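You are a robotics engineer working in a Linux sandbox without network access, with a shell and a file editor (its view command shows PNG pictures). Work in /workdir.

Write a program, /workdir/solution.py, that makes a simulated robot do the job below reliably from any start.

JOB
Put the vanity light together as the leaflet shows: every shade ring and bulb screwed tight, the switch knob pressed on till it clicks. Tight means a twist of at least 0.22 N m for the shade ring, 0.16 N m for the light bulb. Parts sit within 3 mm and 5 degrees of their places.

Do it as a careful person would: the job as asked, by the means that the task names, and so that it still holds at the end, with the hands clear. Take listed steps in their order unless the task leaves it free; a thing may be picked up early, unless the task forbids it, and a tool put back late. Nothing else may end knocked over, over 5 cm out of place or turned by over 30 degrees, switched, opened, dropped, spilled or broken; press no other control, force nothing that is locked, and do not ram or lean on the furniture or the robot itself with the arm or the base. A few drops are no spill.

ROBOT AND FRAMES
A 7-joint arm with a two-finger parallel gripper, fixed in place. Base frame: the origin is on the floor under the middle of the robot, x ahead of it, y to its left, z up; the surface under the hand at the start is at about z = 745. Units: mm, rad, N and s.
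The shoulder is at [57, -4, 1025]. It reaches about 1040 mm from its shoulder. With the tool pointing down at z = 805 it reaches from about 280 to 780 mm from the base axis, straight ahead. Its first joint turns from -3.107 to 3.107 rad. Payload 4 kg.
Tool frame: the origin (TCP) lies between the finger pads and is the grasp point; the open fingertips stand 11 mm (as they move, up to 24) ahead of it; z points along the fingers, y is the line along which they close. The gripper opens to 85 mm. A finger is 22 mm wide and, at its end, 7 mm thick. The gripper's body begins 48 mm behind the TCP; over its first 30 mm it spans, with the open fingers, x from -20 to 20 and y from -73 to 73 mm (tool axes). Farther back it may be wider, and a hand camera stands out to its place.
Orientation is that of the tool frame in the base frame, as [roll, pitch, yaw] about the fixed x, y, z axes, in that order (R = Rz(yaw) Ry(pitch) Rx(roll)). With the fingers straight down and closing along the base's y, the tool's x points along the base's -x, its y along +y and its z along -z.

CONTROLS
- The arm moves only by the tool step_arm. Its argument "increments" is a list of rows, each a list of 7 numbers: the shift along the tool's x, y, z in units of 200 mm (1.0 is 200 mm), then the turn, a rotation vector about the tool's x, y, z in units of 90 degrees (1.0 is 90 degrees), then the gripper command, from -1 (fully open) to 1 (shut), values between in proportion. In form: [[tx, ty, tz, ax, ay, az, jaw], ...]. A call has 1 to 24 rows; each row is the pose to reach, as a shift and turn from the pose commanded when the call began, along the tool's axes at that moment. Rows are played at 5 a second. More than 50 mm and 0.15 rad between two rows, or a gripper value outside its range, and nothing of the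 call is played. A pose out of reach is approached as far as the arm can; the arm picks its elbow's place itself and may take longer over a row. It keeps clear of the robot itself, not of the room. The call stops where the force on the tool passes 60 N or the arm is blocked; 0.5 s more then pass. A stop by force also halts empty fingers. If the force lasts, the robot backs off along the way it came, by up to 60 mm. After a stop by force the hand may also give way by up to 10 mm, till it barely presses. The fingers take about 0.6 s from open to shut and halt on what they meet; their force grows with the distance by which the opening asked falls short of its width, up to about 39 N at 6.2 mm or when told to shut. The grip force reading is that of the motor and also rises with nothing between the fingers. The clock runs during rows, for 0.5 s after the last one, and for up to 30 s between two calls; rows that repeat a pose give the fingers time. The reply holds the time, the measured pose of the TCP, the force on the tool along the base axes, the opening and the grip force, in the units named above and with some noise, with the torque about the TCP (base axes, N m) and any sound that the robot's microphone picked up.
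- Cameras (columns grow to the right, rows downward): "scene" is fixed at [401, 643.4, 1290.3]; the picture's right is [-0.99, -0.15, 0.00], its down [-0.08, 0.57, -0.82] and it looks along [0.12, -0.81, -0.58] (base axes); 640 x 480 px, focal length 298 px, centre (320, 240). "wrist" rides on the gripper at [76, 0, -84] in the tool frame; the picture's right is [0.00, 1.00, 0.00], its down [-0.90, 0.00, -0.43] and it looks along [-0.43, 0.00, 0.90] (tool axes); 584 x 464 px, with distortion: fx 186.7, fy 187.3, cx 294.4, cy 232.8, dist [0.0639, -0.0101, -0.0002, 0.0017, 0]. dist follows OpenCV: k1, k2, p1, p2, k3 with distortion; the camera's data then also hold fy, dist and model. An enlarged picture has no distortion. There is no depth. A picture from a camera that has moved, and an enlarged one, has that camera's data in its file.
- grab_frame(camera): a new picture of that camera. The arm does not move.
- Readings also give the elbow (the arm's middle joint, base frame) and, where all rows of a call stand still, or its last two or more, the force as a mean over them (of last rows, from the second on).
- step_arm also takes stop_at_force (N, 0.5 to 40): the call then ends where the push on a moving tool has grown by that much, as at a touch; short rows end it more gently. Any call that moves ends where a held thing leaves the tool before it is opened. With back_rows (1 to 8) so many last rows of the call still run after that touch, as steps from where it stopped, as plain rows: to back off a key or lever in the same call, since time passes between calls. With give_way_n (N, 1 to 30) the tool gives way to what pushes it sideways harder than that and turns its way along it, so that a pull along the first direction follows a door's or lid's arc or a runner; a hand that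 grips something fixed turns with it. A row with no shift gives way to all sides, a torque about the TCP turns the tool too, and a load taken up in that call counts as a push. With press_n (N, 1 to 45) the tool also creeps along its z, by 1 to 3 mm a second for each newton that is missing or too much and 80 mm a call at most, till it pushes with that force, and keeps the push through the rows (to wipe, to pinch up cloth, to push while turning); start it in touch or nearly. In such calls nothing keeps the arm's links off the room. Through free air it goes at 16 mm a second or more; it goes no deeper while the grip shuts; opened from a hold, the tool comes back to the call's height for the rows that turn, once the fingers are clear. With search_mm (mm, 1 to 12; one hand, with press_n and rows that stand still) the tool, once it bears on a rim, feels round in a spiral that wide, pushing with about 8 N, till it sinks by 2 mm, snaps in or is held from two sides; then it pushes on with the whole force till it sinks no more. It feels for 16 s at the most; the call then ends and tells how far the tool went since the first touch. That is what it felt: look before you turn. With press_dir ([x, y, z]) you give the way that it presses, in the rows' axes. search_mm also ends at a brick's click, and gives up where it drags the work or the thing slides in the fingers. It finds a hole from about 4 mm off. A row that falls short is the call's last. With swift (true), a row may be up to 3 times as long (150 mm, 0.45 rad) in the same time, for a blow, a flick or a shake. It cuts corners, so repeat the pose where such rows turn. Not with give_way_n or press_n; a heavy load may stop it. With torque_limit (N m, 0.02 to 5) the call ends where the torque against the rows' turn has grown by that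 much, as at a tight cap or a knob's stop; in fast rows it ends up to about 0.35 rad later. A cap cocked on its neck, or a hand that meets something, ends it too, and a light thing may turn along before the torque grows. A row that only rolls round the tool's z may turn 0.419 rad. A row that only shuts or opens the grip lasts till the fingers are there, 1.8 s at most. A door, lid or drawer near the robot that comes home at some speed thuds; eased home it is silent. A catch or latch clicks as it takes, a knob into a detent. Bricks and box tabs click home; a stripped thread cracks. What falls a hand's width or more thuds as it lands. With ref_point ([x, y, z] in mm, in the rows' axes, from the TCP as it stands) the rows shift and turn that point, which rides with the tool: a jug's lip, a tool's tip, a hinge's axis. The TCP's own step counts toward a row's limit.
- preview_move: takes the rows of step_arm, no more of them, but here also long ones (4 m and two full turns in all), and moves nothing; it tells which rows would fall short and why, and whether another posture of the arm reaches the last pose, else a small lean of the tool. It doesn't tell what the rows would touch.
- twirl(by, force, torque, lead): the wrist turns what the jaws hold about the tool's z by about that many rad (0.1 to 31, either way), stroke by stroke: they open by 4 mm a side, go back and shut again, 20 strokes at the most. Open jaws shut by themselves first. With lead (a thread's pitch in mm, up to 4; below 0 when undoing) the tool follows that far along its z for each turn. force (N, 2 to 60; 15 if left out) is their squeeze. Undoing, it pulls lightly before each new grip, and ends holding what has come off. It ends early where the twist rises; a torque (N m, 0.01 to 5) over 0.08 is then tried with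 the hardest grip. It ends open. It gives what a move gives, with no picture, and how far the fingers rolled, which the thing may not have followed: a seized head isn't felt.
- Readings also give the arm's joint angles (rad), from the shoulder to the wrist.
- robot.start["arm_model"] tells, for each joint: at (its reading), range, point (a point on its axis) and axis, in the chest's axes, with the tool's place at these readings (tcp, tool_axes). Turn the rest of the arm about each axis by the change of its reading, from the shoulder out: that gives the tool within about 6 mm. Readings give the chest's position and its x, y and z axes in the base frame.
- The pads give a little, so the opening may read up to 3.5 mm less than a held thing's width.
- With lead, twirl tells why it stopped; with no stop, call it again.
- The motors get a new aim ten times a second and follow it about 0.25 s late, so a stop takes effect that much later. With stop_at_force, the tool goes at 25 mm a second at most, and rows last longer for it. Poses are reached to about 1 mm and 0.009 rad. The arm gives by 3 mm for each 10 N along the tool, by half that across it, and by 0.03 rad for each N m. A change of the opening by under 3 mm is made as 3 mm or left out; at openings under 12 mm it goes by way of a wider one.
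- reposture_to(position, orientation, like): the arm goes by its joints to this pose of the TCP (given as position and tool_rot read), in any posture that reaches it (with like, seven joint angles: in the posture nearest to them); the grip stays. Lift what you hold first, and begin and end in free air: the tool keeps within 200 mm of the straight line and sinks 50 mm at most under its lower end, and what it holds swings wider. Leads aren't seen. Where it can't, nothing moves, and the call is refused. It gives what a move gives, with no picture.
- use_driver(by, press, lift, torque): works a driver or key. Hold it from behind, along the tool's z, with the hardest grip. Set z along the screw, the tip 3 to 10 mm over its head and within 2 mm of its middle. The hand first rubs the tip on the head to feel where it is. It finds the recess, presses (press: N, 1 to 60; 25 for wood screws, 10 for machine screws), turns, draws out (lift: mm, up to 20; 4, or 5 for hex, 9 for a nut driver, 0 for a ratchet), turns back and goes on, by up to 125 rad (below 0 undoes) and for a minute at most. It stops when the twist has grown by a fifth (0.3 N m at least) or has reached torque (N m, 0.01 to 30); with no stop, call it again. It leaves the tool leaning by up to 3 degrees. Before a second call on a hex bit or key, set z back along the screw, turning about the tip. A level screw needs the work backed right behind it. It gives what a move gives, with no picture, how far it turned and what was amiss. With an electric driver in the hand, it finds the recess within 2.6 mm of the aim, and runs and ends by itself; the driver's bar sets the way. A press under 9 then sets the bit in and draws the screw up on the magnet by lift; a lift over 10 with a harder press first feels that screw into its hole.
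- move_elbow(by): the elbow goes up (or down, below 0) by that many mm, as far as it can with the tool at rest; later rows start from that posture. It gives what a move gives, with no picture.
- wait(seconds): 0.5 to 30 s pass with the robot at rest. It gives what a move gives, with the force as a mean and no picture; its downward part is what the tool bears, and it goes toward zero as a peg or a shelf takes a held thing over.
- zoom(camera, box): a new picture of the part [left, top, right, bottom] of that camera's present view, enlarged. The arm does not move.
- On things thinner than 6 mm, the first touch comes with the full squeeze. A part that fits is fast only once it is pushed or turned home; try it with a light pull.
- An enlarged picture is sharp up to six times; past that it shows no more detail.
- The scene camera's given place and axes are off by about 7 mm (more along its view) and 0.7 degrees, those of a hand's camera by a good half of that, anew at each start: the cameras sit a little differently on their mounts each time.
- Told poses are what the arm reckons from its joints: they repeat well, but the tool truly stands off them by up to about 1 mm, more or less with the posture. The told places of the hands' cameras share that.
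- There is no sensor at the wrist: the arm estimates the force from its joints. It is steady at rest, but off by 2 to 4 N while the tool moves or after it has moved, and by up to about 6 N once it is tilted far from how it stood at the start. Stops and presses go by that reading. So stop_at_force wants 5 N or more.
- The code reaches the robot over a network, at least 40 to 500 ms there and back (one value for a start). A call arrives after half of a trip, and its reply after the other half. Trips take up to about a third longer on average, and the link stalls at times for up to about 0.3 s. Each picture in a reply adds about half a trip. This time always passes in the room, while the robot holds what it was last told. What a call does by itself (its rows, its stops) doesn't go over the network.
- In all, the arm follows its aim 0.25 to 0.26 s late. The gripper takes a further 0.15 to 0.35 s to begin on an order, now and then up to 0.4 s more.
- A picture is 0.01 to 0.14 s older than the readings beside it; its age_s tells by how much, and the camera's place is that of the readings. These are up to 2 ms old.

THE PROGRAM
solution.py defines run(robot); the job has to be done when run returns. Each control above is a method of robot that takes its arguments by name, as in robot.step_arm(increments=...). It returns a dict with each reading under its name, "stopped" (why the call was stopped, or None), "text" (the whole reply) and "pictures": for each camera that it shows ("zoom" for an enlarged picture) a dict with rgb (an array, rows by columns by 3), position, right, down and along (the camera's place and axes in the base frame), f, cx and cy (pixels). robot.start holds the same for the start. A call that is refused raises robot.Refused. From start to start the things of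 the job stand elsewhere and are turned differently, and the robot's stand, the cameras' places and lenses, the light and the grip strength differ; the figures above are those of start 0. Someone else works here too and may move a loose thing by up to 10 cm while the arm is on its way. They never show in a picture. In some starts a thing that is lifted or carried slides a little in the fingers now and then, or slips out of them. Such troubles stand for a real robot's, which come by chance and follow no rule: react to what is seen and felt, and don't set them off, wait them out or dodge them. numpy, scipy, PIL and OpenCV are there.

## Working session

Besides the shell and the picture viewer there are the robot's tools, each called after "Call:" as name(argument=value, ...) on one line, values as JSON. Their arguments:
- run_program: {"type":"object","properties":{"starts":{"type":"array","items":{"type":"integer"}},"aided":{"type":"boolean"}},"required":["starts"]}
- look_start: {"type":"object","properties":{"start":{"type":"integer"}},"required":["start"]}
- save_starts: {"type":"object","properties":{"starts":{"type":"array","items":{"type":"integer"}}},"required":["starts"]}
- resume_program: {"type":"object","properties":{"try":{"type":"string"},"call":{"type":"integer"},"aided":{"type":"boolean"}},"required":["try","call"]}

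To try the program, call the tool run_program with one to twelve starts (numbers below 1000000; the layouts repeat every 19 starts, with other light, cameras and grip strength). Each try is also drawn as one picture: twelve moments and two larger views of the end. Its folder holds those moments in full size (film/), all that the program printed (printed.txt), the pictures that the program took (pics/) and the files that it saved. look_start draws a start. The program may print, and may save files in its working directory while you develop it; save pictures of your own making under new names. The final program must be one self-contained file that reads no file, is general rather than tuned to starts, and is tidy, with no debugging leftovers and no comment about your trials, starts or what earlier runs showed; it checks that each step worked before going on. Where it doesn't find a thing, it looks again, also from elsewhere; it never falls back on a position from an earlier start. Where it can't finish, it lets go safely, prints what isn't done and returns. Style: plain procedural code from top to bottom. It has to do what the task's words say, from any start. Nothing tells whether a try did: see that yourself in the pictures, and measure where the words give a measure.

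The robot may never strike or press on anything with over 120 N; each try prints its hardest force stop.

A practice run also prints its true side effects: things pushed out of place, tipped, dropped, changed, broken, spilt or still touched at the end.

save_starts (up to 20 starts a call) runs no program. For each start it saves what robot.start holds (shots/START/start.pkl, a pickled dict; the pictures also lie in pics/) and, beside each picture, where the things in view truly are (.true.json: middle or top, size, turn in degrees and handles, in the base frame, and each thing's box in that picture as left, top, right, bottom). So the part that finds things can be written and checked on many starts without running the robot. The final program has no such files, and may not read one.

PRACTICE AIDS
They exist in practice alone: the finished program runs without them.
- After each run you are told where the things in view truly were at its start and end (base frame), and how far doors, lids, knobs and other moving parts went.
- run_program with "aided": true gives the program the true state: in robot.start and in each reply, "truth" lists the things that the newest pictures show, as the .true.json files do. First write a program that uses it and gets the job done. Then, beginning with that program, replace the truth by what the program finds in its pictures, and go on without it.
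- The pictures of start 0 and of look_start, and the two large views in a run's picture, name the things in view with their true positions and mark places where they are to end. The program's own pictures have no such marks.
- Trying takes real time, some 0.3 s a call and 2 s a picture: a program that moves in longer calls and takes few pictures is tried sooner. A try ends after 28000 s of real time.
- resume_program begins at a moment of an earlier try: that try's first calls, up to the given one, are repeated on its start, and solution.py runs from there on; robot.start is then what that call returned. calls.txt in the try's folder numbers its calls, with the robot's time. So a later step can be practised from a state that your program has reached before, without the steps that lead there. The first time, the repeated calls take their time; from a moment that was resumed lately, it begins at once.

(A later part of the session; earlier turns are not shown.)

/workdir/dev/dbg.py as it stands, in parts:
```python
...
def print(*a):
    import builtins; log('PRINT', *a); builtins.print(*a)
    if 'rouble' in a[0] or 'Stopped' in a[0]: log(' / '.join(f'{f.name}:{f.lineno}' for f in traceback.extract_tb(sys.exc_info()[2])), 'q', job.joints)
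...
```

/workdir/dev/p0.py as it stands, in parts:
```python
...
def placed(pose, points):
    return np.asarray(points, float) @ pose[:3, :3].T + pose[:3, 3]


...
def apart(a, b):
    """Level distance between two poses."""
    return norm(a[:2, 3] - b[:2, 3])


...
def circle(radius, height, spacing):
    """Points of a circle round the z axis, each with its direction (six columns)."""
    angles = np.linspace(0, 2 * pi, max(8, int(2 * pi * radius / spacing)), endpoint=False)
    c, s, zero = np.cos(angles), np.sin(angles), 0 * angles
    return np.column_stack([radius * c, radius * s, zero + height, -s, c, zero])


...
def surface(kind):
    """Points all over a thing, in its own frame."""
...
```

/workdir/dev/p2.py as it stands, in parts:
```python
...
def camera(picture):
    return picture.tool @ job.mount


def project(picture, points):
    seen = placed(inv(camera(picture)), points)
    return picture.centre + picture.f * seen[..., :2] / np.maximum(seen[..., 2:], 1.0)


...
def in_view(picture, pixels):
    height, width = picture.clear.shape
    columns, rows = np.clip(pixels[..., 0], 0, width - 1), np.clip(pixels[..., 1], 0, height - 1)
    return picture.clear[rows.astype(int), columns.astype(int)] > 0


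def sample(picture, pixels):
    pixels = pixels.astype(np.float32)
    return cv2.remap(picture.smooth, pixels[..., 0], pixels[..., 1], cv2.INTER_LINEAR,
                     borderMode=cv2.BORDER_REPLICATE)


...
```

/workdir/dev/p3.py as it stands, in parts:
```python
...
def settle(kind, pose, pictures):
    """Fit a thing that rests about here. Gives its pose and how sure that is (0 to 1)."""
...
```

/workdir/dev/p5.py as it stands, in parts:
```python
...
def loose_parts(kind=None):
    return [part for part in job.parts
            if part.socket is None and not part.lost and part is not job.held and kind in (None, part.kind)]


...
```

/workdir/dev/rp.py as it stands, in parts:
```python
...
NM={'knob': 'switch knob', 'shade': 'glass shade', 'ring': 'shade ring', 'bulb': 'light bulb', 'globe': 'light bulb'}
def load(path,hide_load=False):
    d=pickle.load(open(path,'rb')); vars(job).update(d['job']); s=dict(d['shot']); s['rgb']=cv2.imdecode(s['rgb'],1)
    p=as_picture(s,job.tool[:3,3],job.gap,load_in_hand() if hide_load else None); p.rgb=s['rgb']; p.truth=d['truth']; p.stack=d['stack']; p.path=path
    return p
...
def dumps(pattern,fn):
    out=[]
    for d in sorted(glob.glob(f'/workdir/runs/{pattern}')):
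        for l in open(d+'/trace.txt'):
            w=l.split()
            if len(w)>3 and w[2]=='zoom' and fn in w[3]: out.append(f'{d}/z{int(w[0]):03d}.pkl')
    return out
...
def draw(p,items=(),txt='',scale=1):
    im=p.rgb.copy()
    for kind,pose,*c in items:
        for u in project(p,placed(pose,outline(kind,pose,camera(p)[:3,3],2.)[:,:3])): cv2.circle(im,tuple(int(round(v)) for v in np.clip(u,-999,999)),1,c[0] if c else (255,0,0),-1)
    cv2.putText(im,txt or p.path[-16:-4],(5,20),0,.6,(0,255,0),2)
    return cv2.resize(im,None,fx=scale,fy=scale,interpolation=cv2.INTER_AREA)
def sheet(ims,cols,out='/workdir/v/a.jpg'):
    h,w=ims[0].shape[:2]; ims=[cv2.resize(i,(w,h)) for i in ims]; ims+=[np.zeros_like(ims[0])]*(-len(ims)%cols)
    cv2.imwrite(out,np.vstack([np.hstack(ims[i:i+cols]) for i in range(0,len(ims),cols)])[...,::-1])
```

```bash
cd /workdir; sed -n 1,300p dev/p5.py
```

```text
# ---------------------------------------------------------------- looking round

def loose_parts(kind=None):
    return [part for part in job.parts
            if part.socket is None and not part.lost and part is not job.held and kind in (None, part.kind)]


def go_clear():
    """Raise the hand well over everything, drawn in toward the robot."""
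    azimuth, radius, height, _, _, twist = polar(job.tool)
    high = from_polar(azimuth, np.clip(radius, 380, 500), max(height, job.table + 300), twist=np.clip(twist, -2, 2))
    way = way_to(high)
    if way is None:
        follow([within_reach(shift(z=max(job.table + 300 - height, 0)) @ job.tool)])
        reposture(high)
    else:
        follow(way)


def survey():
    """Pictures of the whole table from high up; each survey takes them from other places than the last."""
    sideways, height = ((0, 385), (16, 340), (-16, 400))[job.surveys % 3]
    job.surveys += 1
    azimuths = radians(np.arange(-50, 83, 33) + sideways)
    if abs(polar(job.tool)[0] - azimuths[-1]) < abs(polar(job.tool)[0] - azimuths[0]):
        azimuths = azimuths[::-1]
    stations = [from_polar(azimuth, radius, job.table + height, 0, -lean)
                for azimuth in azimuths for radius, lean in ((380, 0.0), (480, 0.65))]
    job.opening = OPEN
    reposture(stations[0])
    pictures = []
    for station in stations:
        follow([station])
        pictures.append(take_picture([146, 20, 438, 252]))
    return pictures


def overlook(place, points):
    """Take the hand high over a place, untwisted and with the elbow up, and picture these points."""
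    azimuth, radius = polar(frame(place[:3, 3], DOWN[:3, :3]))[:2]
    stand_off = np.clip(radius - 60, 380, 600)
    pose = from_polar(azimuth, stand_off, job.table + 270, 0, -np.clip((radius - stand_off - 30) / 330, 0, 0.8))
    job.opening = OPEN
    way = way_to(pose)
    if way is None:
        go_clear()
        reposture(shift(z=60) @ pose)
    follow(way or [pose])
    if abs(job.joints[2]) > 0.35:
        note(job.robot.move_elbow(by=200))
        follow([pose])
    return picture_of(points, 45)


def look_round(thing):
    """A picture from above of the table round a thing."""
    return overlook(thing.pose, circle(130, job.table + 20, 50)[:, :3] + thing.pose[:3, 3] * [1, 1, 0])


def sight_socket(index, picture, reach):
    """The socket's mouth in a close picture, or None."""
    for pose in scan('mouth', [socket_pose(index)], grid(reach, reach, 1.5), [picture], 1.5):
        pose, score = fit('mouth', pose, [picture], UPRIGHT)
        if score > 0.5:
            return pose
    return None


def sight_stem(picture, expected):
    found = scan('stem', [expected], grid(6, 6, 1), [picture], 1.0, 3, 2)
    return max((fit('stem', pose, [picture], (2, 2, 0.5, 0.001, 0.001, 0.001), reaches=(1.5, 0.8)) for pose in found),
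               key=lambda f: f[1], default=(expected, 0.0))


def study_bar(sightings):
    """Look closely at the sockets, to place bar and camera exactly and to tell the end with the stem."""
    nearest = min(range(3), key=lambda index: norm(socket_pose(index)[:2, 3] - job.shoulder[:2]))
    stations = [(index, 0.45, 0.0) for index in (0, 2)] + [(nearest, 0.0, twist) for twist in (-2.1, 0.0, 2.1)]
    ends, close = {}, []
    for index, lean, twist in stations:
        socket = socket_pose(index)
        azimuth, radius, height = polar(socket @ DOWN)[:3]
        travel(within_reach(from_polar(azimuth, radius, height, 0, -lean, twist) @ shift(-20, 0, -110)))
        picture = picture_of(placed(socket, surface('mouth')), 22)
        pose = sight_socket(index, picture, 24)
        if pose is not None:
            close.append(sighting(index, picture, pose))
        if lean:
            ends[index] = picture_of(placed(job.bar @ shift((index - 1) * STEM_ALONG, 0, STEM_TOP), surface('stem')), 20)
    if len(close) < 5:
        raise RuntimeError('the sockets cannot be made out')
    calibrate(sightings + close, 4.0)
    scores = {index: sight_stem(picture, job.bar @ shift((index - 1) * STEM_ALONG, 0, STEM_TOP))[1]
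              for index, picture in ends.items()}
    log('stem', scores, job.table, job.mount[:3, 3])
    if max(scores.values()) < 0.35:
        raise RuntimeError('the switch stem cannot be made out')
    if scores[0] > scores[2]:
        job.bar = job.bar @ turn(z=pi)


def take_stock(pictures):
    """Bring the places of the leaflet, the holder and the loose parts up to date."""
    leaflet = find_leaflet(pictures)
    job.leaflet = job.leaflet if leaflet is None else leaflet
    for thing in [job.holder] + loose_parts():
        thing.lost = thing.lost or not confirm(thing, pictures)
    for kind in ('holder', 'shade', 'ring', 'bulb', 'knob'):
        lost = sorted((thing for thing in job.parts + [job.holder] if thing.lost and thing.kind == kind),
                      key=lambda thing: not thing.fell)
        for thing, pose in zip(lost, search(lost[0], pictures, job.bar, (650, 400), len(lost)) if lost else []):
            thing.pose, thing.lost = pose, False
    points = obstacles()
    feet = points[points[:, 2] < job.table + 25, :2]
    job.table_top = ConvexHull(feet).equations
    job.area = ConvexHull(np.vstack([feet, job.shoulder[:2] + grid(250, 250, 250)[:, :2]])).equations
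    log('stock', [(thing.kind, None if thing.lost else thing.pose[:2, 3].round()) for thing in job.parts + [job.holder]])


def get_bearings():
    """Find the bar, learn where the camera sits, and find the other things."""
    pictures = survey()
    job.mount, job.table = frame(CAMERA_PLACE, CAMERA_AXES), TABLE_GUESS
    bar, sightings = find_bar(pictures)
    if bar is None:
        raise RuntimeError('the lamp bar cannot be found')
    job.bar = bar
    calibrate(sightings, 0.3)
    job.leaflet = find_leaflet(pictures)
    if job.leaflet is None and job.surveys < 3:
        raise RuntimeError('the leaflet cannot be found')
    study_bar(sightings)
    take_stock(pictures)
    job.oriented = True


def look_again():
    """Look over the whole table anew."""
    go_clear()
    pictures = survey()
    if not track_bar(pictures):
        bar = find_bar(pictures)[0]
        if bar is None:
            raise RuntimeError('the lamp bar cannot be found')
        move_bar(bar if angle_between(bar, job.bar) < pi / 2 else bar @ turn(z=pi))
        track_bar(pictures)
    take_stock(pictures)


def check_surroundings(picture):
    """Keep track of the loose things under the camera: someone may have moved one."""
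    for thing in [job.holder] * (not job.holder.lost) + loose_parts():
        in_sight = in_view(picture, project(picture, placed(thing.pose, surface(thing.kind)))).mean() > 0.95
        if in_sight and apart(thing.pose, camera(picture)) < 200 and not confirm(thing, [picture]):
            relocate(thing, [picture], 120)


def check_bar():
    """See from above that the bar is where it was."""
    picture = overlook(job.bar, placed(job.bar, rectangle(SOCKET_SPACING + 20, 40, SOCKET_TOP)))
    if not track_bar([picture]):
        look_again()


def check_part(part):
    """See from above that a loose part is where it was, or where it has got to."""
    picture = look_round(part)
    check_surroundings(picture)
    if not confirm(part, [picture]) and not relocate(part, [picture], 130):
        part.lost = True
        raise RuntimeError(f'a {part.kind} is not where it was')


# ---------------------------------------------------------------- handling the parts

def pick_up(part, goal, rise):
    """Take a part in a way that suits its goal. Gives the tool's pose planned for the goal, or None if there is no way."""
    about = PARTS[part.kind]
    for _ in range(4):
        set_fingers(about.opening)
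        plan = choose_transfer(part, goal, rise)
        if plan is None:
            return None
        way, hold, shut, planned, place = plan
        log('plan', part.kind, 'pick', polar(planned), 'place', polar(place), 'hold', np.degrees(rotation_vector(hold @ DOWN)).round(), norm(hold[:3, 3]))
        follow(way)
        before = part.pose
        if not confirm(part, [picture_of(placed(part.pose, surface(part.kind)), 22)]):
            part.tried.append(hold)
            check_part(part)
            continue
        pick = min(spun(part.kind, part.pose, hold), key=lambda pose: angle_between(pose, planned))
        if distance(before, part.pose) < 3 and angle_between(pick, planned) < 0.1:
            break
    else:
        raise RuntimeError(f'the {part.kind} does not stay put')
    part.tried.append(hold)
    follow([pick @ shift(z=-60)], stride=10)
    if feel_way(pick @ shift(z=-30)) > 5 or feel_way(pick) > 2.5:
        raise RuntimeError(f'the fingers met something on their way to the {part.kind}')
    job.hold, job.taken_at = inv(job.tool) @ pick @ inv(shut), job.tool
    set_fingers(0.0)
    if abs(job.gap - about.width) > min(2.3, 0.5 * about.width):
        raise RuntimeError(f'the fingers did not close on the {part.kind} (gap {job.gap})')
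    job.held = part
    follow([shift(z=25) @ job.tool], stride=8)
    return place


def fit_hold(kind, picture):
    """The held part's pose and how sure that is. It slides downward most readily, and a bulb also swivels."""
    expected, axes = picture.tool @ job.hold, picture.tool[:3, :3]
    seeds = [shift(z=-slide) @ expected for slide in (0, 3, 6)]
    seeds += scan(kind, [expected], grid(12, 14, 2)[:, [0, 2, 1]] @ axes.T, [picture], 2.0, 3, 3)
    if kind == 'bulb':
        seeds = [seed @ turn(*swivel) for seed in seeds for swivel in grid(1, 1, 1) * radians(5)]
    fits = [fit(kind, pose, [picture], HOLD_SLACK[kind], axes) for pose in seeds]
    return max(fits, key=lambda f: f[1] - 0.04 * apart(f[0], expected) - 0.01 * distance(f[0], expected)
               - 1.0 * angle_between(f[0], expected))


def measure_hold():
    """See how the part now lies in the fingers."""
    kind = job.held.kind
    picture = picture_of(placed(job.tool @ job.hold, surface(kind)), 10)
    pose, score = fit_hold(kind, picture)
    log('hold', kind, score, (inv(picture.tool) @ pose - job.hold)[:3, 3], np.degrees(rotation_vector(inv(picture.tool) @ pose @ inv(job.hold))), dbg=(picture, kind, pose))
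    if score < 0.3:
        raise RuntimeError(f'the {kind} cannot be made out in the fingers')
    job.hold = inv(picture.tool) @ pose


def measure_place(kind, index):
    """Look at the socket or stem that comes next, and correct the bar's pose by it."""
    expected = stem_pose() if kind == 'knob' else socket_pose(index)
    picture = picture_of(placed(expected, surface('stem' if kind == 'knob' else 'mouth')), 14, load_in_hand())
    if kind == 'knob':
        pose, score = sight_stem(picture, expected)
        pose = pose if score > 0.3 else None
    else:
        pose = sight_socket(index, picture, 10)
    log('place', dbg=(picture, 'stem' if kind == 'knob' else 'mouth', expected)) if pose is None else None
    if pose is None:
        raise RuntimeError(f'the place for the {kind} cannot be made out')
    eye = camera(picture)[:3, 3]
    ray = pose[:3, 3] - eye
    change = eye + ray * (expected[2, 3] - eye[2]) / ray[2] - expected[:3, 3]
    log('place', kind, change, pose[2, 3] - expected[2, 3], dbg=(picture, 'stem' if kind == 'knob' else 'mouth', pose))
    move_bar(shift(*change) @ job.bar)


def placing_pose(goal, rise, planned):
    """The tool's pose that puts the held part at the goal, as like the planned one as may be."""
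    poses = spun(job.held.kind, goal, inv(job.hold))
    biases = np.array([3 * angle_between(pose, planned) for pose in poses])
    best = best_poses(poses, rise, obstacles(), PARTS[job.held.kind].opening, 1, biases)
    if not best:
        raise RuntimeError(f'the {job.held.kind} cannot be placed as it is held')
    return best[0][1]


def withdraw():
    follow([job.tool @ shift(z=-30), within_reach(job.tool @ shift(z=-55))], stride=10)


def let_go():
    part, job.held = job.held, None
    part.pose = job.tool @ job.hold
    set_fingers(PARTS[part.kind].opening)
    withdraw()


def put_on(index, place):
    """Set the held part on its socket or stem. Where it catches on the rim, lift it and try beside."""
    part, about = job.held, PARTS[job.held.kind]
    target, radius = (stem_pose(), 11) if part.kind == 'knob' else (socket_pose(index), 21)
    tries = np.vstack([np.zeros(3), circle(1.5, 0, 1)[:, :3], circle(3.0, 0, 1.5)[:, :3]])
    for count in (5, len(tries)):
        viewpoint(shift(z=about.rise + 12) @ place, target, radius)
        measure_hold()
        measure_place(part.kind, index)
        place = placing_pose(place_pose(part.kind, index, about.set_at), about.rise, place)
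        travel(shift(z=about.rise) @ place)
        height = about.rise - 3
        for offset in tries[:count]:
            aim = shift(*offset) @ place
            follow([shift(z=height) @ aim], stride=10)
            feel_way(shift(z=-7) @ aim, about.push)
            height = job.tool[2, 3] - place[2, 3]
            log('put on', part.kind, job.tool[:3, 3] - place[:3, 3])
            if height < about.leeway:
                part.socket = index
                return let_go()
            height += 5
            follow([shift(z=5) @ job.tool], stride=10)
        follow([shift(z=about.rise) @ place], stride=10)
    raise RuntimeError(f'the {part.kind} does not go on')
```

```bash
cd /workdir; sed -n 300,580p dev/p5.py; cat dev/dbg.py
```

```text
def lay_down(place):
    """Lower the held part till it rests, with the tool at about this pose, and let go."""
    travel(shift(z=25) @ place)
    feel_way(shift(z=-5) @ place, force=6)
    let_go()


def mounted_shades():
    return [('shade', place_pose('shade', index, PARTS['shade'].home)) for index in range(3)]


def free_places(part):
    """Poses for laying a part down on free table, the roomiest first."""
    spots = placed(job.bar, grid(600, 380, 20))
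    spots = spots[(spots[:, :2] @ job.table_top[:, :2].T + job.table_top[:, 2]).max(axis=1) < -50]
    points = obstacles([part], mounted_shades())[::3, :2]
    radii = norm(spots[:, :2] - job.shoulder[:2], axis=1)
    merits = np.array([min(norm(points - place[:2], axis=1).min(), 110) for place in spots]) - 0.12 * np.abs(radii - 530)
    goals = []
    for _ in range(4):
        place = spots[merits.argmax(), :2]
        merits[norm(spots[:, :2] - place, axis=1) < 60] = -np.inf
        azimuth = np.arctan2(*(place - job.shoulder[:2])[::-1])
        yaws = (pi + 0.7, pi - 0.7, pi + 1.4, pi - 1.4) if part.kind == 'bulb' else (0,)
        goals += [shift(*place) @ resting(part.kind, azimuth + yaw, part.kind == 'bulb') for yaw in yaws]
    return goals


def move_aside(part):
    """Lay a part where it can be taken for the lamp, even when the shades are on."""
    about = PARTS[part.kind]
    later = obstacles([part], mounted_shades() if part.kind in ('ring', 'bulb') else [])
    for goal in free_places(part):
        there = SimpleNamespace(kind=part.kind, pose=goal, tried=[])
        if transfers(there, place_pose(part.kind, 1, about.set_at), about.rise, later, later):
            log('move aside', part.kind, part.pose[:3, 3], goal[:3, 3])
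            place = pick_up(part, goal, 25)
            if place is not None:
                part.tried = []
                return lay_down(place)
    raise RuntimeError(f'found no way to take the {part.kind}')


def make_room():
    """Move the rings and bulbs that the shades would box in."""
    for part in loose_parts('ring') + loose_parts('bulb'):
        later = obstacles(loose_parts('shade') + loose_parts('knob'), mounted_shades())
        lamp = obstacles(job.parts, mounted_shades())
        about = PARTS[part.kind]
        if off_plate(placed(inv(job.bar), part.pose[:3, 3])) < 110:
            options = transfers(part, place_pose(part.kind, 1, about.set_at), about.rise, later, lamp)
            log('room', part.kind, options[0][0] if options else None)
            if not options or options[0][0] > HARD:
                check_part(part)
                move_aside(part)
    job.room_made = True


def bring(kind):
    """Take a loose part of this kind and set it on a free place of the lamp, or else somewhere handier."""
    about = PARTS[kind]
    check_bar()
    choices = []
    for part in loose_parts(kind):
        index = min(set(range(about.count)) - set(on_lamp(kind)), key=lambda index: apart(part.pose, socket_pose(index)))
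        options = transfers(part, place_pose(kind, index, about.set_at), about.rise)
        choices.append((options[0][0] if options else np.inf, part, index))
    if not choices:
        return
    cost, part, index = min(choices, key=lambda choice: min(choice[0], 2 * HARD) + choice[1].turns_taken)
    log('bring', kind, [(round(c[0], 1), c[1].pose[:2, 3].round(), c[2]) for c in choices])
    part.turns_taken += 1
    check_part(part)
    toppled = kind != 'bulb' and is_lying(part.pose)
    direct = not toppled and (cost < HARD or kind == 'shade' or part.turns_taken % 2 == 0)
    place = pick_up(part, place_pose(kind, index, about.set_at), about.rise) if direct else None
    if place is None:
        move_aside(part)
    else:
        put_on(index, place)


# ---------------------------------------------------------------- finishing each part

def inspect(part, index):
    """Look for a part on this place of the lamp. Gives its pose there, in the frame of its home, or None."""
    home = place_pose(part.kind, index, PARTS[part.kind].home)
    model = {'bulb': 'globe', 'ring': 'mounted ring'}.get(part.kind, part.kind)
    twist = np.clip(polar(job.tool)[5], -1.5, 1.5)
    near = pointing_down(placed(home, [0, 0, surface(part.kind)[:, 2].max() + 45]), twist)
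    viewpoint(near, home, 50 if part.kind == 'shade' else 28)
    picture = picture_of(placed(home, surface(model)), 18)
    offsets = np.vstack([grid(4, 4, 2) + [0, 0, z] for z in range(-2, 22, 2)])
    yaws = np.arange(-6, 6) * pi / 36 if part.kind == 'shade' else [0]
    seeds = scan(model, [home @ turn(z=yaw) for yaw in yaws], offsets, [picture], 2.0, 3, 4)
    seeds += [shift(z=height) @ home for height in range(0, 13, 3)]
    fits = [fit(model, pose, [picture], (0.7, 0.7, 4, 0.02, 0.02, 0.1)) for pose in seeds]
    pose, score = max(fits, key=lambda f: f[1] - 0.04 * apart(f[0], home))
    log('inspect', part.kind, round(score, 2), (inv(home) @ pose)[:3, 3], np.degrees(rotation_vector(inv(home) @ pose)), dbg=(picture, model, pose))
    if score < SURE[model] or apart(pose, home) > 4 or not right_colour(model, pose, [picture]):
        return None
    part.pose = pose
    return inv(home) @ pose


def press_home():
    """Press the knob down with the shut fingertips till it clicks."""
    top = placed(place_pose('knob', 0, PARTS['knob'].set_at), [0, 0, 11 + fingertip(0)])
    twist = polar(job.tool)[5]
    travel(pointing_down(top + [0, 0, 25], twist))
    set_fingers(0.0)
    feel_way(pointing_down(top + [0, 0, 1], twist))
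    for force in (20, 32, 45):
        if not job.clicked:
            play([job.tool] * 10, press_n=force, press_dir=(-job.tool[2, :3]).tolist())
            log('press', force, job.tool[:3, 3] - top, job.clicked)
    follow([pointing_down(top + [0, 0, 30], twist)], stride=10)
    set_fingers(OPEN)
    if not job.clicked:
        raise RuntimeError('the knob did not click')


def square_up(part, error):
    """Turn a shade on its socket till its corners lie along the bar."""
    about = PARTS['shade']
    set_fingers(about.opening)
    poses = [pose for cost, hold, _ in holds('shade') if cost < 0.6 for pose in spun('shade', part.pose, hold)]
    for _, pick in best_poses(poses, 0, obstacles(), about.opening, 1):
        travel(backed_off(pick), [pick])
        if feel_way(pick @ shift(z=-30)) < 5 and feel_way(pick) < 2.5:
            set_fingers(0.0)
            follow([part.pose @ turn(z=-error) @ inv(part.pose) @ job.tool], stride=4)
            set_fingers(about.opening)
        withdraw()


def screw_tight(part):
    """Turn a ring or bulb down its thread till the twist is there, and try that twist once more."""
    about = PARTS[part.kind]
    grip = part.pose[:3, 3] + [0, 0, about.turn_at]
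    set_fingers(about.opening + 6)
    twist = np.clip(polar(job.tool)[5], -1.5, 1.5)
    travel(pointing_down(grip + [0, 0, 50], twist))
    if feel_way(pointing_down(grip + [0, 0, 25], twist)) > 4 or feel_way(pointing_down(grip, twist)) > 2.5:
        raise RuntimeError(f'the fingers met something on their way to the {part.kind}')
    tight = False
    for _ in range(6):
        reply = note(job.robot.twirl(by=14, force=20, torque=about.torque, lead=about.pitch))
        part.screwed += reply['fingers rolled']
        log('twirl', reply['fingers rolled'], reply['stopped'], job.tool[:3, 3] - grip, job.gap)
        tight = 'torque asked' in str(reply['stopped']) and reply['fingers rolled'] < 0.4
        if tight:
            break
    if tight and part.screwed < (THREAD_TURNS - 1) * 2 * pi:
        note(job.robot.twirl(by=-part.screwed - 2, force=20, lead=-about.pitch))
        tight, part.screwed = False, 0.0
    set_fingers(about.opening + 10)
    follow([pointing_down(job.tool[:3, 3] + [0, 0, rise], polar(job.tool)[5]) for rise in (25, 50)], stride=10)
    if not tight:
        raise RuntimeError(f'the {part.kind} does not run down its thread to a tight seat')


def finish(part):
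    """Make a part that was set on the lamp fast, and see that it is home."""
    seat = inspect(part, part.socket)
    if seat is None:
        check_bar()
        seat = inspect(part, part.socket)
    if seat is None:
        if not (part.screwed or part.kind == 'knob' and job.clicked):
            part.socket, part.lost, part.fell = None, True, True
        raise RuntimeError(f'the {part.kind} did not stay on the lamp')
    if part.kind == 'knob':
        press_home()
    elif part.kind != 'shade':
        screw_tight(part)
    elif abs(heading(seat)) > radians(2.5):
        square_up(part, heading(seat))
    else:
        part.done = seat[2, 3] < 3
    if not part.done:
        seat = inspect(part, part.socket)
        part.done = seat is not None and abs(seat[2, 3]) < 3.5 and (part.kind != 'shade' or abs(heading(seat)) < radians(3.5))
    if not part.done:
        raise RuntimeError(f'the {part.kind} is not home')


# ---------------------------------------------------------------- the job

def retrieve(part):
    """Find a part that fell or went astray: on a place of the lamp, near where it was, or anywhere."""
    if part.fell:
        for index in set(range(PARTS[part.kind].count)) - set(on_lamp(part.kind)):
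            if apart(part.pose, place_pose(part.kind, index, 0)) < 30 and inspect(part, index) is not None:
                part.socket, part.lost = index, False
                return
        if relocate(part, [look_round(part)], 160):
            return
    look_again()


def get_hand_free():
    """After a trouble: put a held part back where it came from, or draw the empty hand out."""
    if job.held is not None:
        lay_down(job.taken_at)
    elif job.tool[2, 3] < job.table + 160:
        set_fingers(min(max(job.opening, job.gap + 10, 20), OPEN))
        withdraw()


def next_step():
    """Take the next step toward the finished lamp, in the leaflet's order."""
    kind = next(part.kind for part in job.parts if not part.done)
    parts = [part for part in job.parts if part.kind == kind and not part.done]
    waiting, lost = [part for part in parts if part.socket is not None], [part for part in parts if part.lost]
    if not job.oriented:
        get_bearings()
    elif waiting:
        finish(waiting[0])
    elif lost:
        retrieve(lost[0])
    elif kind == 'shade' and not job.room_made:
        job.room_made = job.troubles > 2
        make_room()
    else:
        bring(kind)


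def attempt(action):
    """Tell whether an action went through."""
    try:
        action()
        return True
    except (RuntimeError, job.robot.Refused) as trouble:
        print(f'Trouble: {trouble}.')
        job.troubles += 1
        return False


def let_go_here():
    """Lower a held part straight down onto whatever is there, and let go."""
    while job.held is not None and job.tool[2, 3] > job.table and feel_way(shift(z=-40) @ job.tool, force=6) < 5:
        pass
    if job.held is not None:
        let_go()


def new_thing(kind):
    return SimpleNamespace(kind=kind, pose=None, lost=True, fell=False, socket=None, done=False,
                           tried=[], turns_taken=0, screwed=0.0)


def run(robot):
    start = robot.start
    vars(job).update(robot=robot, held=None, hold=None, opening=OPEN, clicked=False, oriented=False, room_made=False,
                     surveys=0, troubles=0, bar=None, leaflet=None, holder=new_thing('holder'), table=TABLE_GUESS,
                     parts=[new_thing(kind) for kind, about in PARTS.items() for _ in range(about.count)],
                     mount=frame(CAMERA_PLACE, CAMERA_AXES),
                     shoulder=np.add(start['chest position'], [*start['arm_model']['point'][0][:2], 0]))
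    note(start)
    idle_steps = 0
    while not all(part.done for part in job.parts) and idle_steps < 12:
        done = sum(part.done for part in job.parts)
        if not attempt(next_step):
            attempt(get_hand_free) or attempt(get_hand_free) or attempt(let_go_here)
        idle_steps = idle_steps + 1 if done == sum(part.done for part in job.parts) else 0
        if job.held is not None:
            break
    if job.oriented:
        attempt(go_clear)
    undone = [part.kind for part in job.parts if not part.done]
    print('Not done: ' + ', '.join(undone) + '.' if undone else 'The vanity light is assembled.')


import pickle, time, traceback, sys
np.set_printoptions(precision=2, suppress=True, linewidth=200, legacy='1.25')
_L = SimpleNamespace(n=0, t=0, calls=0, f=None, g=None, t0=time.time(), truth=[])
_N = {'knob': 'switch knob', 'shade': 'glass shade', 'ring': 'shade ring', 'bulb': 'light bulb', 'globe': 'light bulb'}
def _true(kind, pose):
    c = placed(pose, {'shade': [0, 0, 30], 'bulb': [0, 0, -18], 'globe': [0, 0, -18]}.get(kind, [0, 0, 0]))
    ts = [t for t in _L.truth if t['name'] == _N.get(kind)]
    if not ts: return ''
    t = min(ts, key=lambda t: norm(t['centre'] - c))
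    return f' | true-est {np.round(t["centre"] - c, 1)} tilt {t["tilt"]} est {np.degrees(tilt(pose)):.0f}'
def log(*a, dbg=None, at=None):
    s = f'[{_L.calls} {_L.t:.0f}s] ' + ' '.join(str(np.round(x, 2) if isinstance(x, float) else x) for x in a)
    if at is not None: s += _true(*at)
    if dbg is not None:
        pic, kind, pose = dbg
        s += _true(kind, pose)
        im = (pic.smooth ** 2 * 255).astype(np.uint8); im[pic.clear == 0] //= 2
        e = outline(kind, pose, camera(pic)[:3, 3], 2.)
        for u in project(pic, placed(pose, e[:, :3])): cv2.circle(im, tuple(int(round(v)) for v in np.clip(u, -999, 999)), 1, (255, 0, 0), -1)
        cv2.imwrite(f'd{_L.calls:03d}_{a[0]}_{kind}.jpg', im[..., ::-1])
    _L.f.write(s + '\n'); _L.f.flush()
class _R:
    def __init__(s, r): s.r = r; s.start = r.start; s.Refused = r.Refused
    def __getattr__(s, n):
        def f(**k):
            r = getattr(s.r, n)(**k); _L.calls += 1; _L.t = r.get('time_s', _L.t)
            if r.get('truth'): _L.truth = r['truth']
            if n == 'zoom':
                z = dict(r['pictures']['zoom']); z['rgb'] = cv2.imencode('.png', z['rgb'])[1]
                pickle.dump(dict(shot=z, truth=r.get('truth'), job={a: b for a, b in vars(job).items() if a != 'robot'}, stack=[f.name for f in traceback.extract_stack()]), open(f'z{_L.calls:03d}.pkl', 'wb'))
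            fr = sys._getframe(1); st = []
            while fr and len(st) < 4: st.append(fr.f_code.co_name); fr = fr.f_back
            if n != 'preview_move':
                _L.g.write(f'{_L.calls} {_L.t:.1f} {n} {"<".join(st)} {({a: b for a, b in k.items() if a != "increments"})} rows {len(k.get("increments", []))} p {r.get("position")} F {r.get("force")} T {r.get("torque")} gap {r.get("finger_gap")} ff {r.get("finger_force")} q {r.get("joint angles")} {r.get("stopped")} {r.get("heard")}\n')
                if n == 'zoom' and r.get('truth'): _L.g.write('    ' + '; '.join(f'{t["name"].split()[-1]} {[int(v) for v in t["centre"]]} {t["yaw"]:.0f} {t["tilt"]}' for t in r['truth'] if t['name'] in list(_N.values()) + ['lamp bar', 'bulb holder', 'leaflet']) + '\n')
                _L.g.flush()
            if n != 'twirl' and (r.get('stopped') or r.get('heard')): log('  >>', n, str(r.get('stopped'))[:70], r.get('heard'), r.get('position'), r.get('force'), r.get('finger_gap'))
            if n == 'twirl' and r.get('heard'): log('  >> heard', r['heard'])
            if 'would fall short' in r: log('  preview:', r['would fall short'][:150])
            return r
        return f
def print(*a):
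    import builtins; log('PRINT', *a); builtins.print(*a)
    if 'rouble' in a[0] or 'Stopped' in a[0]: log(' / '.join(f'{f.name}:{f.lineno}' for f in traceback.extract_tb(sys.exc_info()[2])), 'q', job.joints)
_run = run
def run(robot):
    _L.f = open('log.txt', 'w'); _L.g = open('trace.txt', 'w')
    try: _run(_R(robot))
    finally: log('end; real', round(time.time() - _L.t0), 'cpu', round(time.process_time()))
```

```bash
cd /workdir; cat dev/y8.py dev/rp.py dev/lg.sh dev/ed.py; ls runs | tail -30; df -h /workdir | tail -1
```

```text
exec(open('/workdir/dev/rp.py').read())
# first-stage calibration against the final one; false positives and true scores on survey and overlook pictures
import collections
T=collections.defaultdict(list); F=collections.defaultdict(list)
for d in sorted(glob.glob('/workdir/runs/022*'))[int(sys.argv[1])::2]:
    pat=d.split('/')[-1]
    sv=dumps(pat,'survey'); pics=[load(f) for f in sv[:10]]
    load(dumps(pat,'overlook')[0]); mount,bar=job.mount,job.bar; full=dict(vars(job))
    job.mount,job.table=frame(CAMERA_PLACE,CAMERA_AXES),745.
    job.bar,s=find_bar(pics); calibrate(s,.3)
    print(pat,'mount',(job.mount-mount)[:3,3],'bar',(job.bar-bar)[:3,3],flush=True)
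    groups=[(sv[-10:],None)]+[([f],1) for f in dumps(pat,'look_round')[:10]]
    for fs,single in groups:
        if len(sv)<=20 and not single and 'get_bearings' in load(fs[0]).stack:
            ps=[load(f) for f in fs]; vars(job).update(full)
        else: ps=[load(f) for f in fs]
        truth=[t for p in ps for t in p.truth]
        for kind in PARTS:
            for part in loose_parts(kind):
                if single and not(in_view(ps[0],project(ps[0],placed(part.pose,surface(kind)))).mean()>.95 and apart(part.pose,camera(ps[0]))<200): continue
                q,sc=settle(kind,part.pose,ps); c=placed(q,{'shade':[0,0,30],'bulb':[0,0,-18]}.get(kind,[0,0,0]))
                if any(t['name']==NM[kind] and norm(t['centre']-c)<5 for t in truth): T[kind,single].append(round(sc,2))
            ghost=new_thing(kind); ghost.fell=True; old=SURE[kind]; SURE[kind]=.3
            mid=job.bar if not single else frame(ps[0].tool[:3,3])
            for q in search(ghost,ps,mid,(650,400) if not single else (160,160),1):
                sc=settle(kind,q,ps)[1]; c=placed(q,{'shade':[0,0,30],'bulb':[0,0,-18]}.get(kind,[0,0,0]))
                if not any(t['name']==NM[kind] and norm(t['centre']-c)<8 for t in truth): F[kind,single].append((round(sc,2),fs[0][-11:-4],q[:3,3].round().tolist(),int(is_lying(q))))
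            SURE[kind]=old
for k in sorted(T,key=str): print(k,'true',len(T[k]),sorted(T[k])[:4],'false',sorted(F[k],reverse=True)[:3])
# replay helper: load a dumped zoom picture with the job's state
import pickle,glob,time,sys,re
exec(''.join(open(f'/workdir/dev/p{i}.py').read() for i in range(6)))
np.set_printoptions(precision=2,suppress=True,linewidth=170,legacy='1.25')
def log(*a,**k): pass
NM={'knob': 'switch knob', 'shade': 'glass shade', 'ring': 'shade ring', 'bulb': 'light bulb', 'globe': 'light bulb'}
def load(path,hide_load=False):
    d=pickle.load(open(path,'rb')); vars(job).update(d['job']); s=dict(d['shot']); s['rgb']=cv2.imdecode(s['rgb'],1)
    p=as_picture(s,job.tool[:3,3],job.gap,load_in_hand() if hide_load else None); p.rgb=s['rgb']; p.truth=d['truth']; p.stack=d['stack']; p.path=path
    return p
_IDX={}
def dumps(pattern,fn):
    out=[]
    for d in sorted(glob.glob(f'/workdir/runs/{pattern}')):
        for l in open(d+'/trace.txt'):
            w=l.split()
            if len(w)>3 and w[2]=='zoom' and fn in w[3]: out.append(f'{d}/z{int(w[0]):03d}.pkl')
    return out
def true_centre(p,kind,near):
    ts=[t for t in p.truth if t['name']==NM[kind]]
    return min(ts,key=lambda t:norm(np.array(t['centre'])-near)) if ts else None
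def draw(p,items=(),txt='',scale=1):
    im=p.rgb.copy()
    for kind,pose,*c in items:
        for u in project(p,placed(pose,outline(kind,pose,camera(p)[:3,3],2.)[:,:3])): cv2.circle(im,tuple(int(round(v)) for v in np.clip(u,-999,999)),1,c[0] if c else (255,0,0),-1)
    cv2.putText(im,txt or p.path[-16:-4],(5,20),0,.6,(0,255,0),2)
    return cv2.resize(im,None,fx=scale,fy=scale,interpolation=cv2.INTER_AREA)
def sheet(ims,cols,out='/workdir/v/a.jpg'):
    h,w=ims[0].shape[:2]; ims=[cv2.resize(i,(w,h)) for i in ims]; ims+=[np.zeros_like(ims[0])]*(-len(ims)%cols)
    cv2.imwrite(out,np.vstack([np.hstack(ims[i:i+cols]) for i in range(0,len(ims),cols)])[...,::-1])
#!/bin/bash
# lg.sh RUNDIR [from] [to] : compact log
awk -v a=${2:-0} -v b=${3:-99999} '{n=substr($1,2)+0; if(n>=a&&n<=b) print}' /workdir/runs/$1/log.txt | sed 's/  */ /g; s/the force on the tool changed by as much as was asked.*None \[/touch [/; s/the twist at the wrist rose to the torque asked for/TIGHT/; s/array//g' | cut -c1-210 | uniq
def edit(p,pairs):
    p='/workdir/dev/'+p; s=open(p).read()
    for a,b in pairs:
        if isinstance(a,tuple):
            i=s.index(a[0]); j=s.index(a[1],i) if a[1] else len(s); s=s[:i]+b+s[j:]
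        else:
            assert s.count(a)==1,(p,a,s.count(a)); s=s.replace(a,b)
    open(p,'w').write(s)
017_start30
017_start31
017_start32
017_start33
017_start34
017_start35
017_start36
017_start37
017_start47
018_start21
019_start21
020_start38
020_start39
020_start40
020_start41
020_start42
020_start43
021_start2
022_start44
022_start45
022_start46
022_start48
022_start49
022_start50
022_start51
022_start52
022_start53
022_start54
022_start55
022_start66
/dev/vda        252G  4.0G   78G   5% /
```

```bash
cd /workdir/dev; cat > y9.py <<'E'
exec(open('/workdir/dev/rp.py').read())
ims=[]
for d in sorted(glob.glob('/workdir/runs/022*')):
    pat=d.split('/')[-1]
    fs=dumps(pat,'look_round')
    for f in fs:
        p=load(f)
        rs=[r for r in loose_parts('ring') if in_view(p,project(p,placed(r.pose,surface('ring')))).mean()>.95]
        if rs:
            ims.append(draw(p,[],scale=.7)); break
sheet(ims,4)
E
python3 y9.py
```

```text
(no output)
```

View /workdir/v/a.jpg

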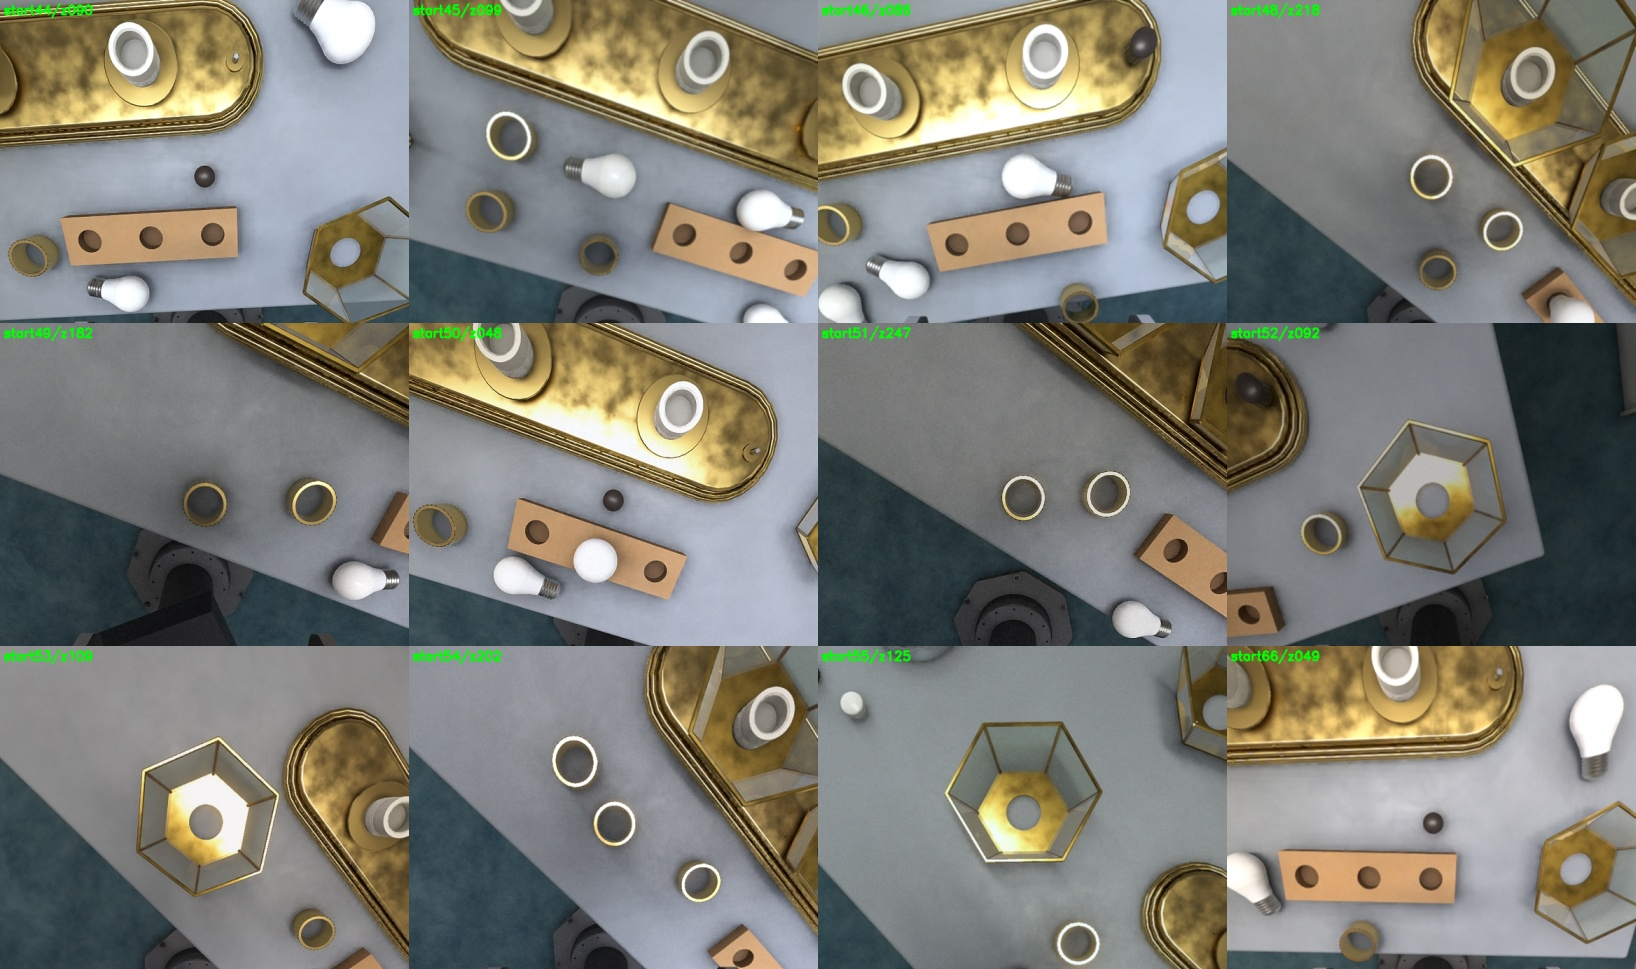

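```bash
cd /workdir/dev; cat > y9.py <<'E'
exec(open('/workdir/dev/rp.py').read())
def yel(p,pts):
    px=project(p,pts); px=px[in_view(p,px)]
    if len(px)<len(pts)/2: return None
    c=sample(p,px[None])[0]; return (c[:,0]-c[:,2])/(c[:,0]+c[:,2]+.05)
R=[]
for d in sorted(glob.glob('/workdir/runs/022*')):
    pat=d.split('/')[-1]; out=[]
    for f in dumps(pat,'look_round')+dumps(pat,'pick_up'):
        p=load(f)
        for r in loose_parts('ring'):
            if in_view(p,project(p,placed(r.pose,surface('ring')))).mean()>.95 and apart(r.pose,camera(p))<200:
                q,sc=settle('ring',r.pose,[p])
                if any(t['name']==NM['ring'] and norm(t['centre']-q[:3,3])<5 for t in p.truth):
                    a=yel(p,placed(q,surface('ring'))); b=yel(p,q[:3,3]+circle(42,0,4)[:,:3])
                    if b is not None: out.append((round(float(np.percentile(a,70)-np.median(b)),3),round(float(np.median(b)),3),round(sc,2)))
    print(pat,len(out),sorted(out)[:3],sorted(out)[-1:])
E
python3 y9.py; grep -l "slipped" /workdir/runs/*/log.txt /workdir/runs/*/printed.txt
```

```text
022_start44 9 [(0.061, -0.014, 0.78), (0.067, -0.021, 0.78), (0.068, -0.016, 0.77)] [(0.178, -0.017, 0.84)]
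022_start45 14 [(0.05, -0.022, 0.8), (0.067, -0.023, 0.79), (0.08, -0.029, 0.79)] [(0.173, -0.033, 0.91)]
022_start46 10 [(0.036, -0.016, 0.77), (0.041, -0.015, 0.77), (0.123, -0.017, 0.87)] [(0.163, -0.04, 0.78)]
022_start48 9 [(0.051, 0.003, 0.81), (0.057, 0.001, 0.86), (0.072, -0.008, 0.8)] [(0.162, -0.018, 0.89)]
022_start49 7 [(0.137, -0.014, 0.85), (0.146, -0.009, 0.85), (0.15, -0.027, 0.85)] [(0.175, -0.031, 0.89)]
022_start50 8 [(0.064, -0.004, 0.76), (0.069, -0.007, 0.7), (0.08, -0.015, 0.75)] [(0.17, -0.02, 0.88)]
022_start51 7 [(0.074, -0.005, 0.85), (0.086, -0.001, 0.87), (0.088, -0.005, 0.89)] [(0.172, -0.014, 0.9)]
022_start52 8 [(0.061, 0.013, 0.8), (0.066, 0.011, 0.8), (0.128, -0.014, 0.82)] [(0.17, 0.006, 0.89)]
022_start53 8 [(0.065, 0.003, 0.75), (0.127, -0.017, 0.73), (0.13, -0.019, 0.54)] [(0.177, -0.02, 0.91)]
022_start54 9 [(0.065, -0.013, 0.84), (0.067, -0.019, 0.76), (0.07, -0.015, 0.78)] [(0.179, -0.026, 0.93)]
022_start55 8 [(0.031, -0.011, 0.72), (0.05, -0.01, 0.76), (0.06, -0.006, 0.85)] [(0.163, -0.014, 0.92)]
022_start66 4 [(0.135, -0.005, 0.88), (0.136, 0.008, 0.77), (0.139, -0.01, 0.88)] [(0.161, -0.008, 0.92)]
/workdir/runs/020_start38/log.txt
/workdir/runs/022_start51/log.txt
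/workdir/runs/020_start38/printed.txt
/workdir/runs/022_start51/printed.txt
```

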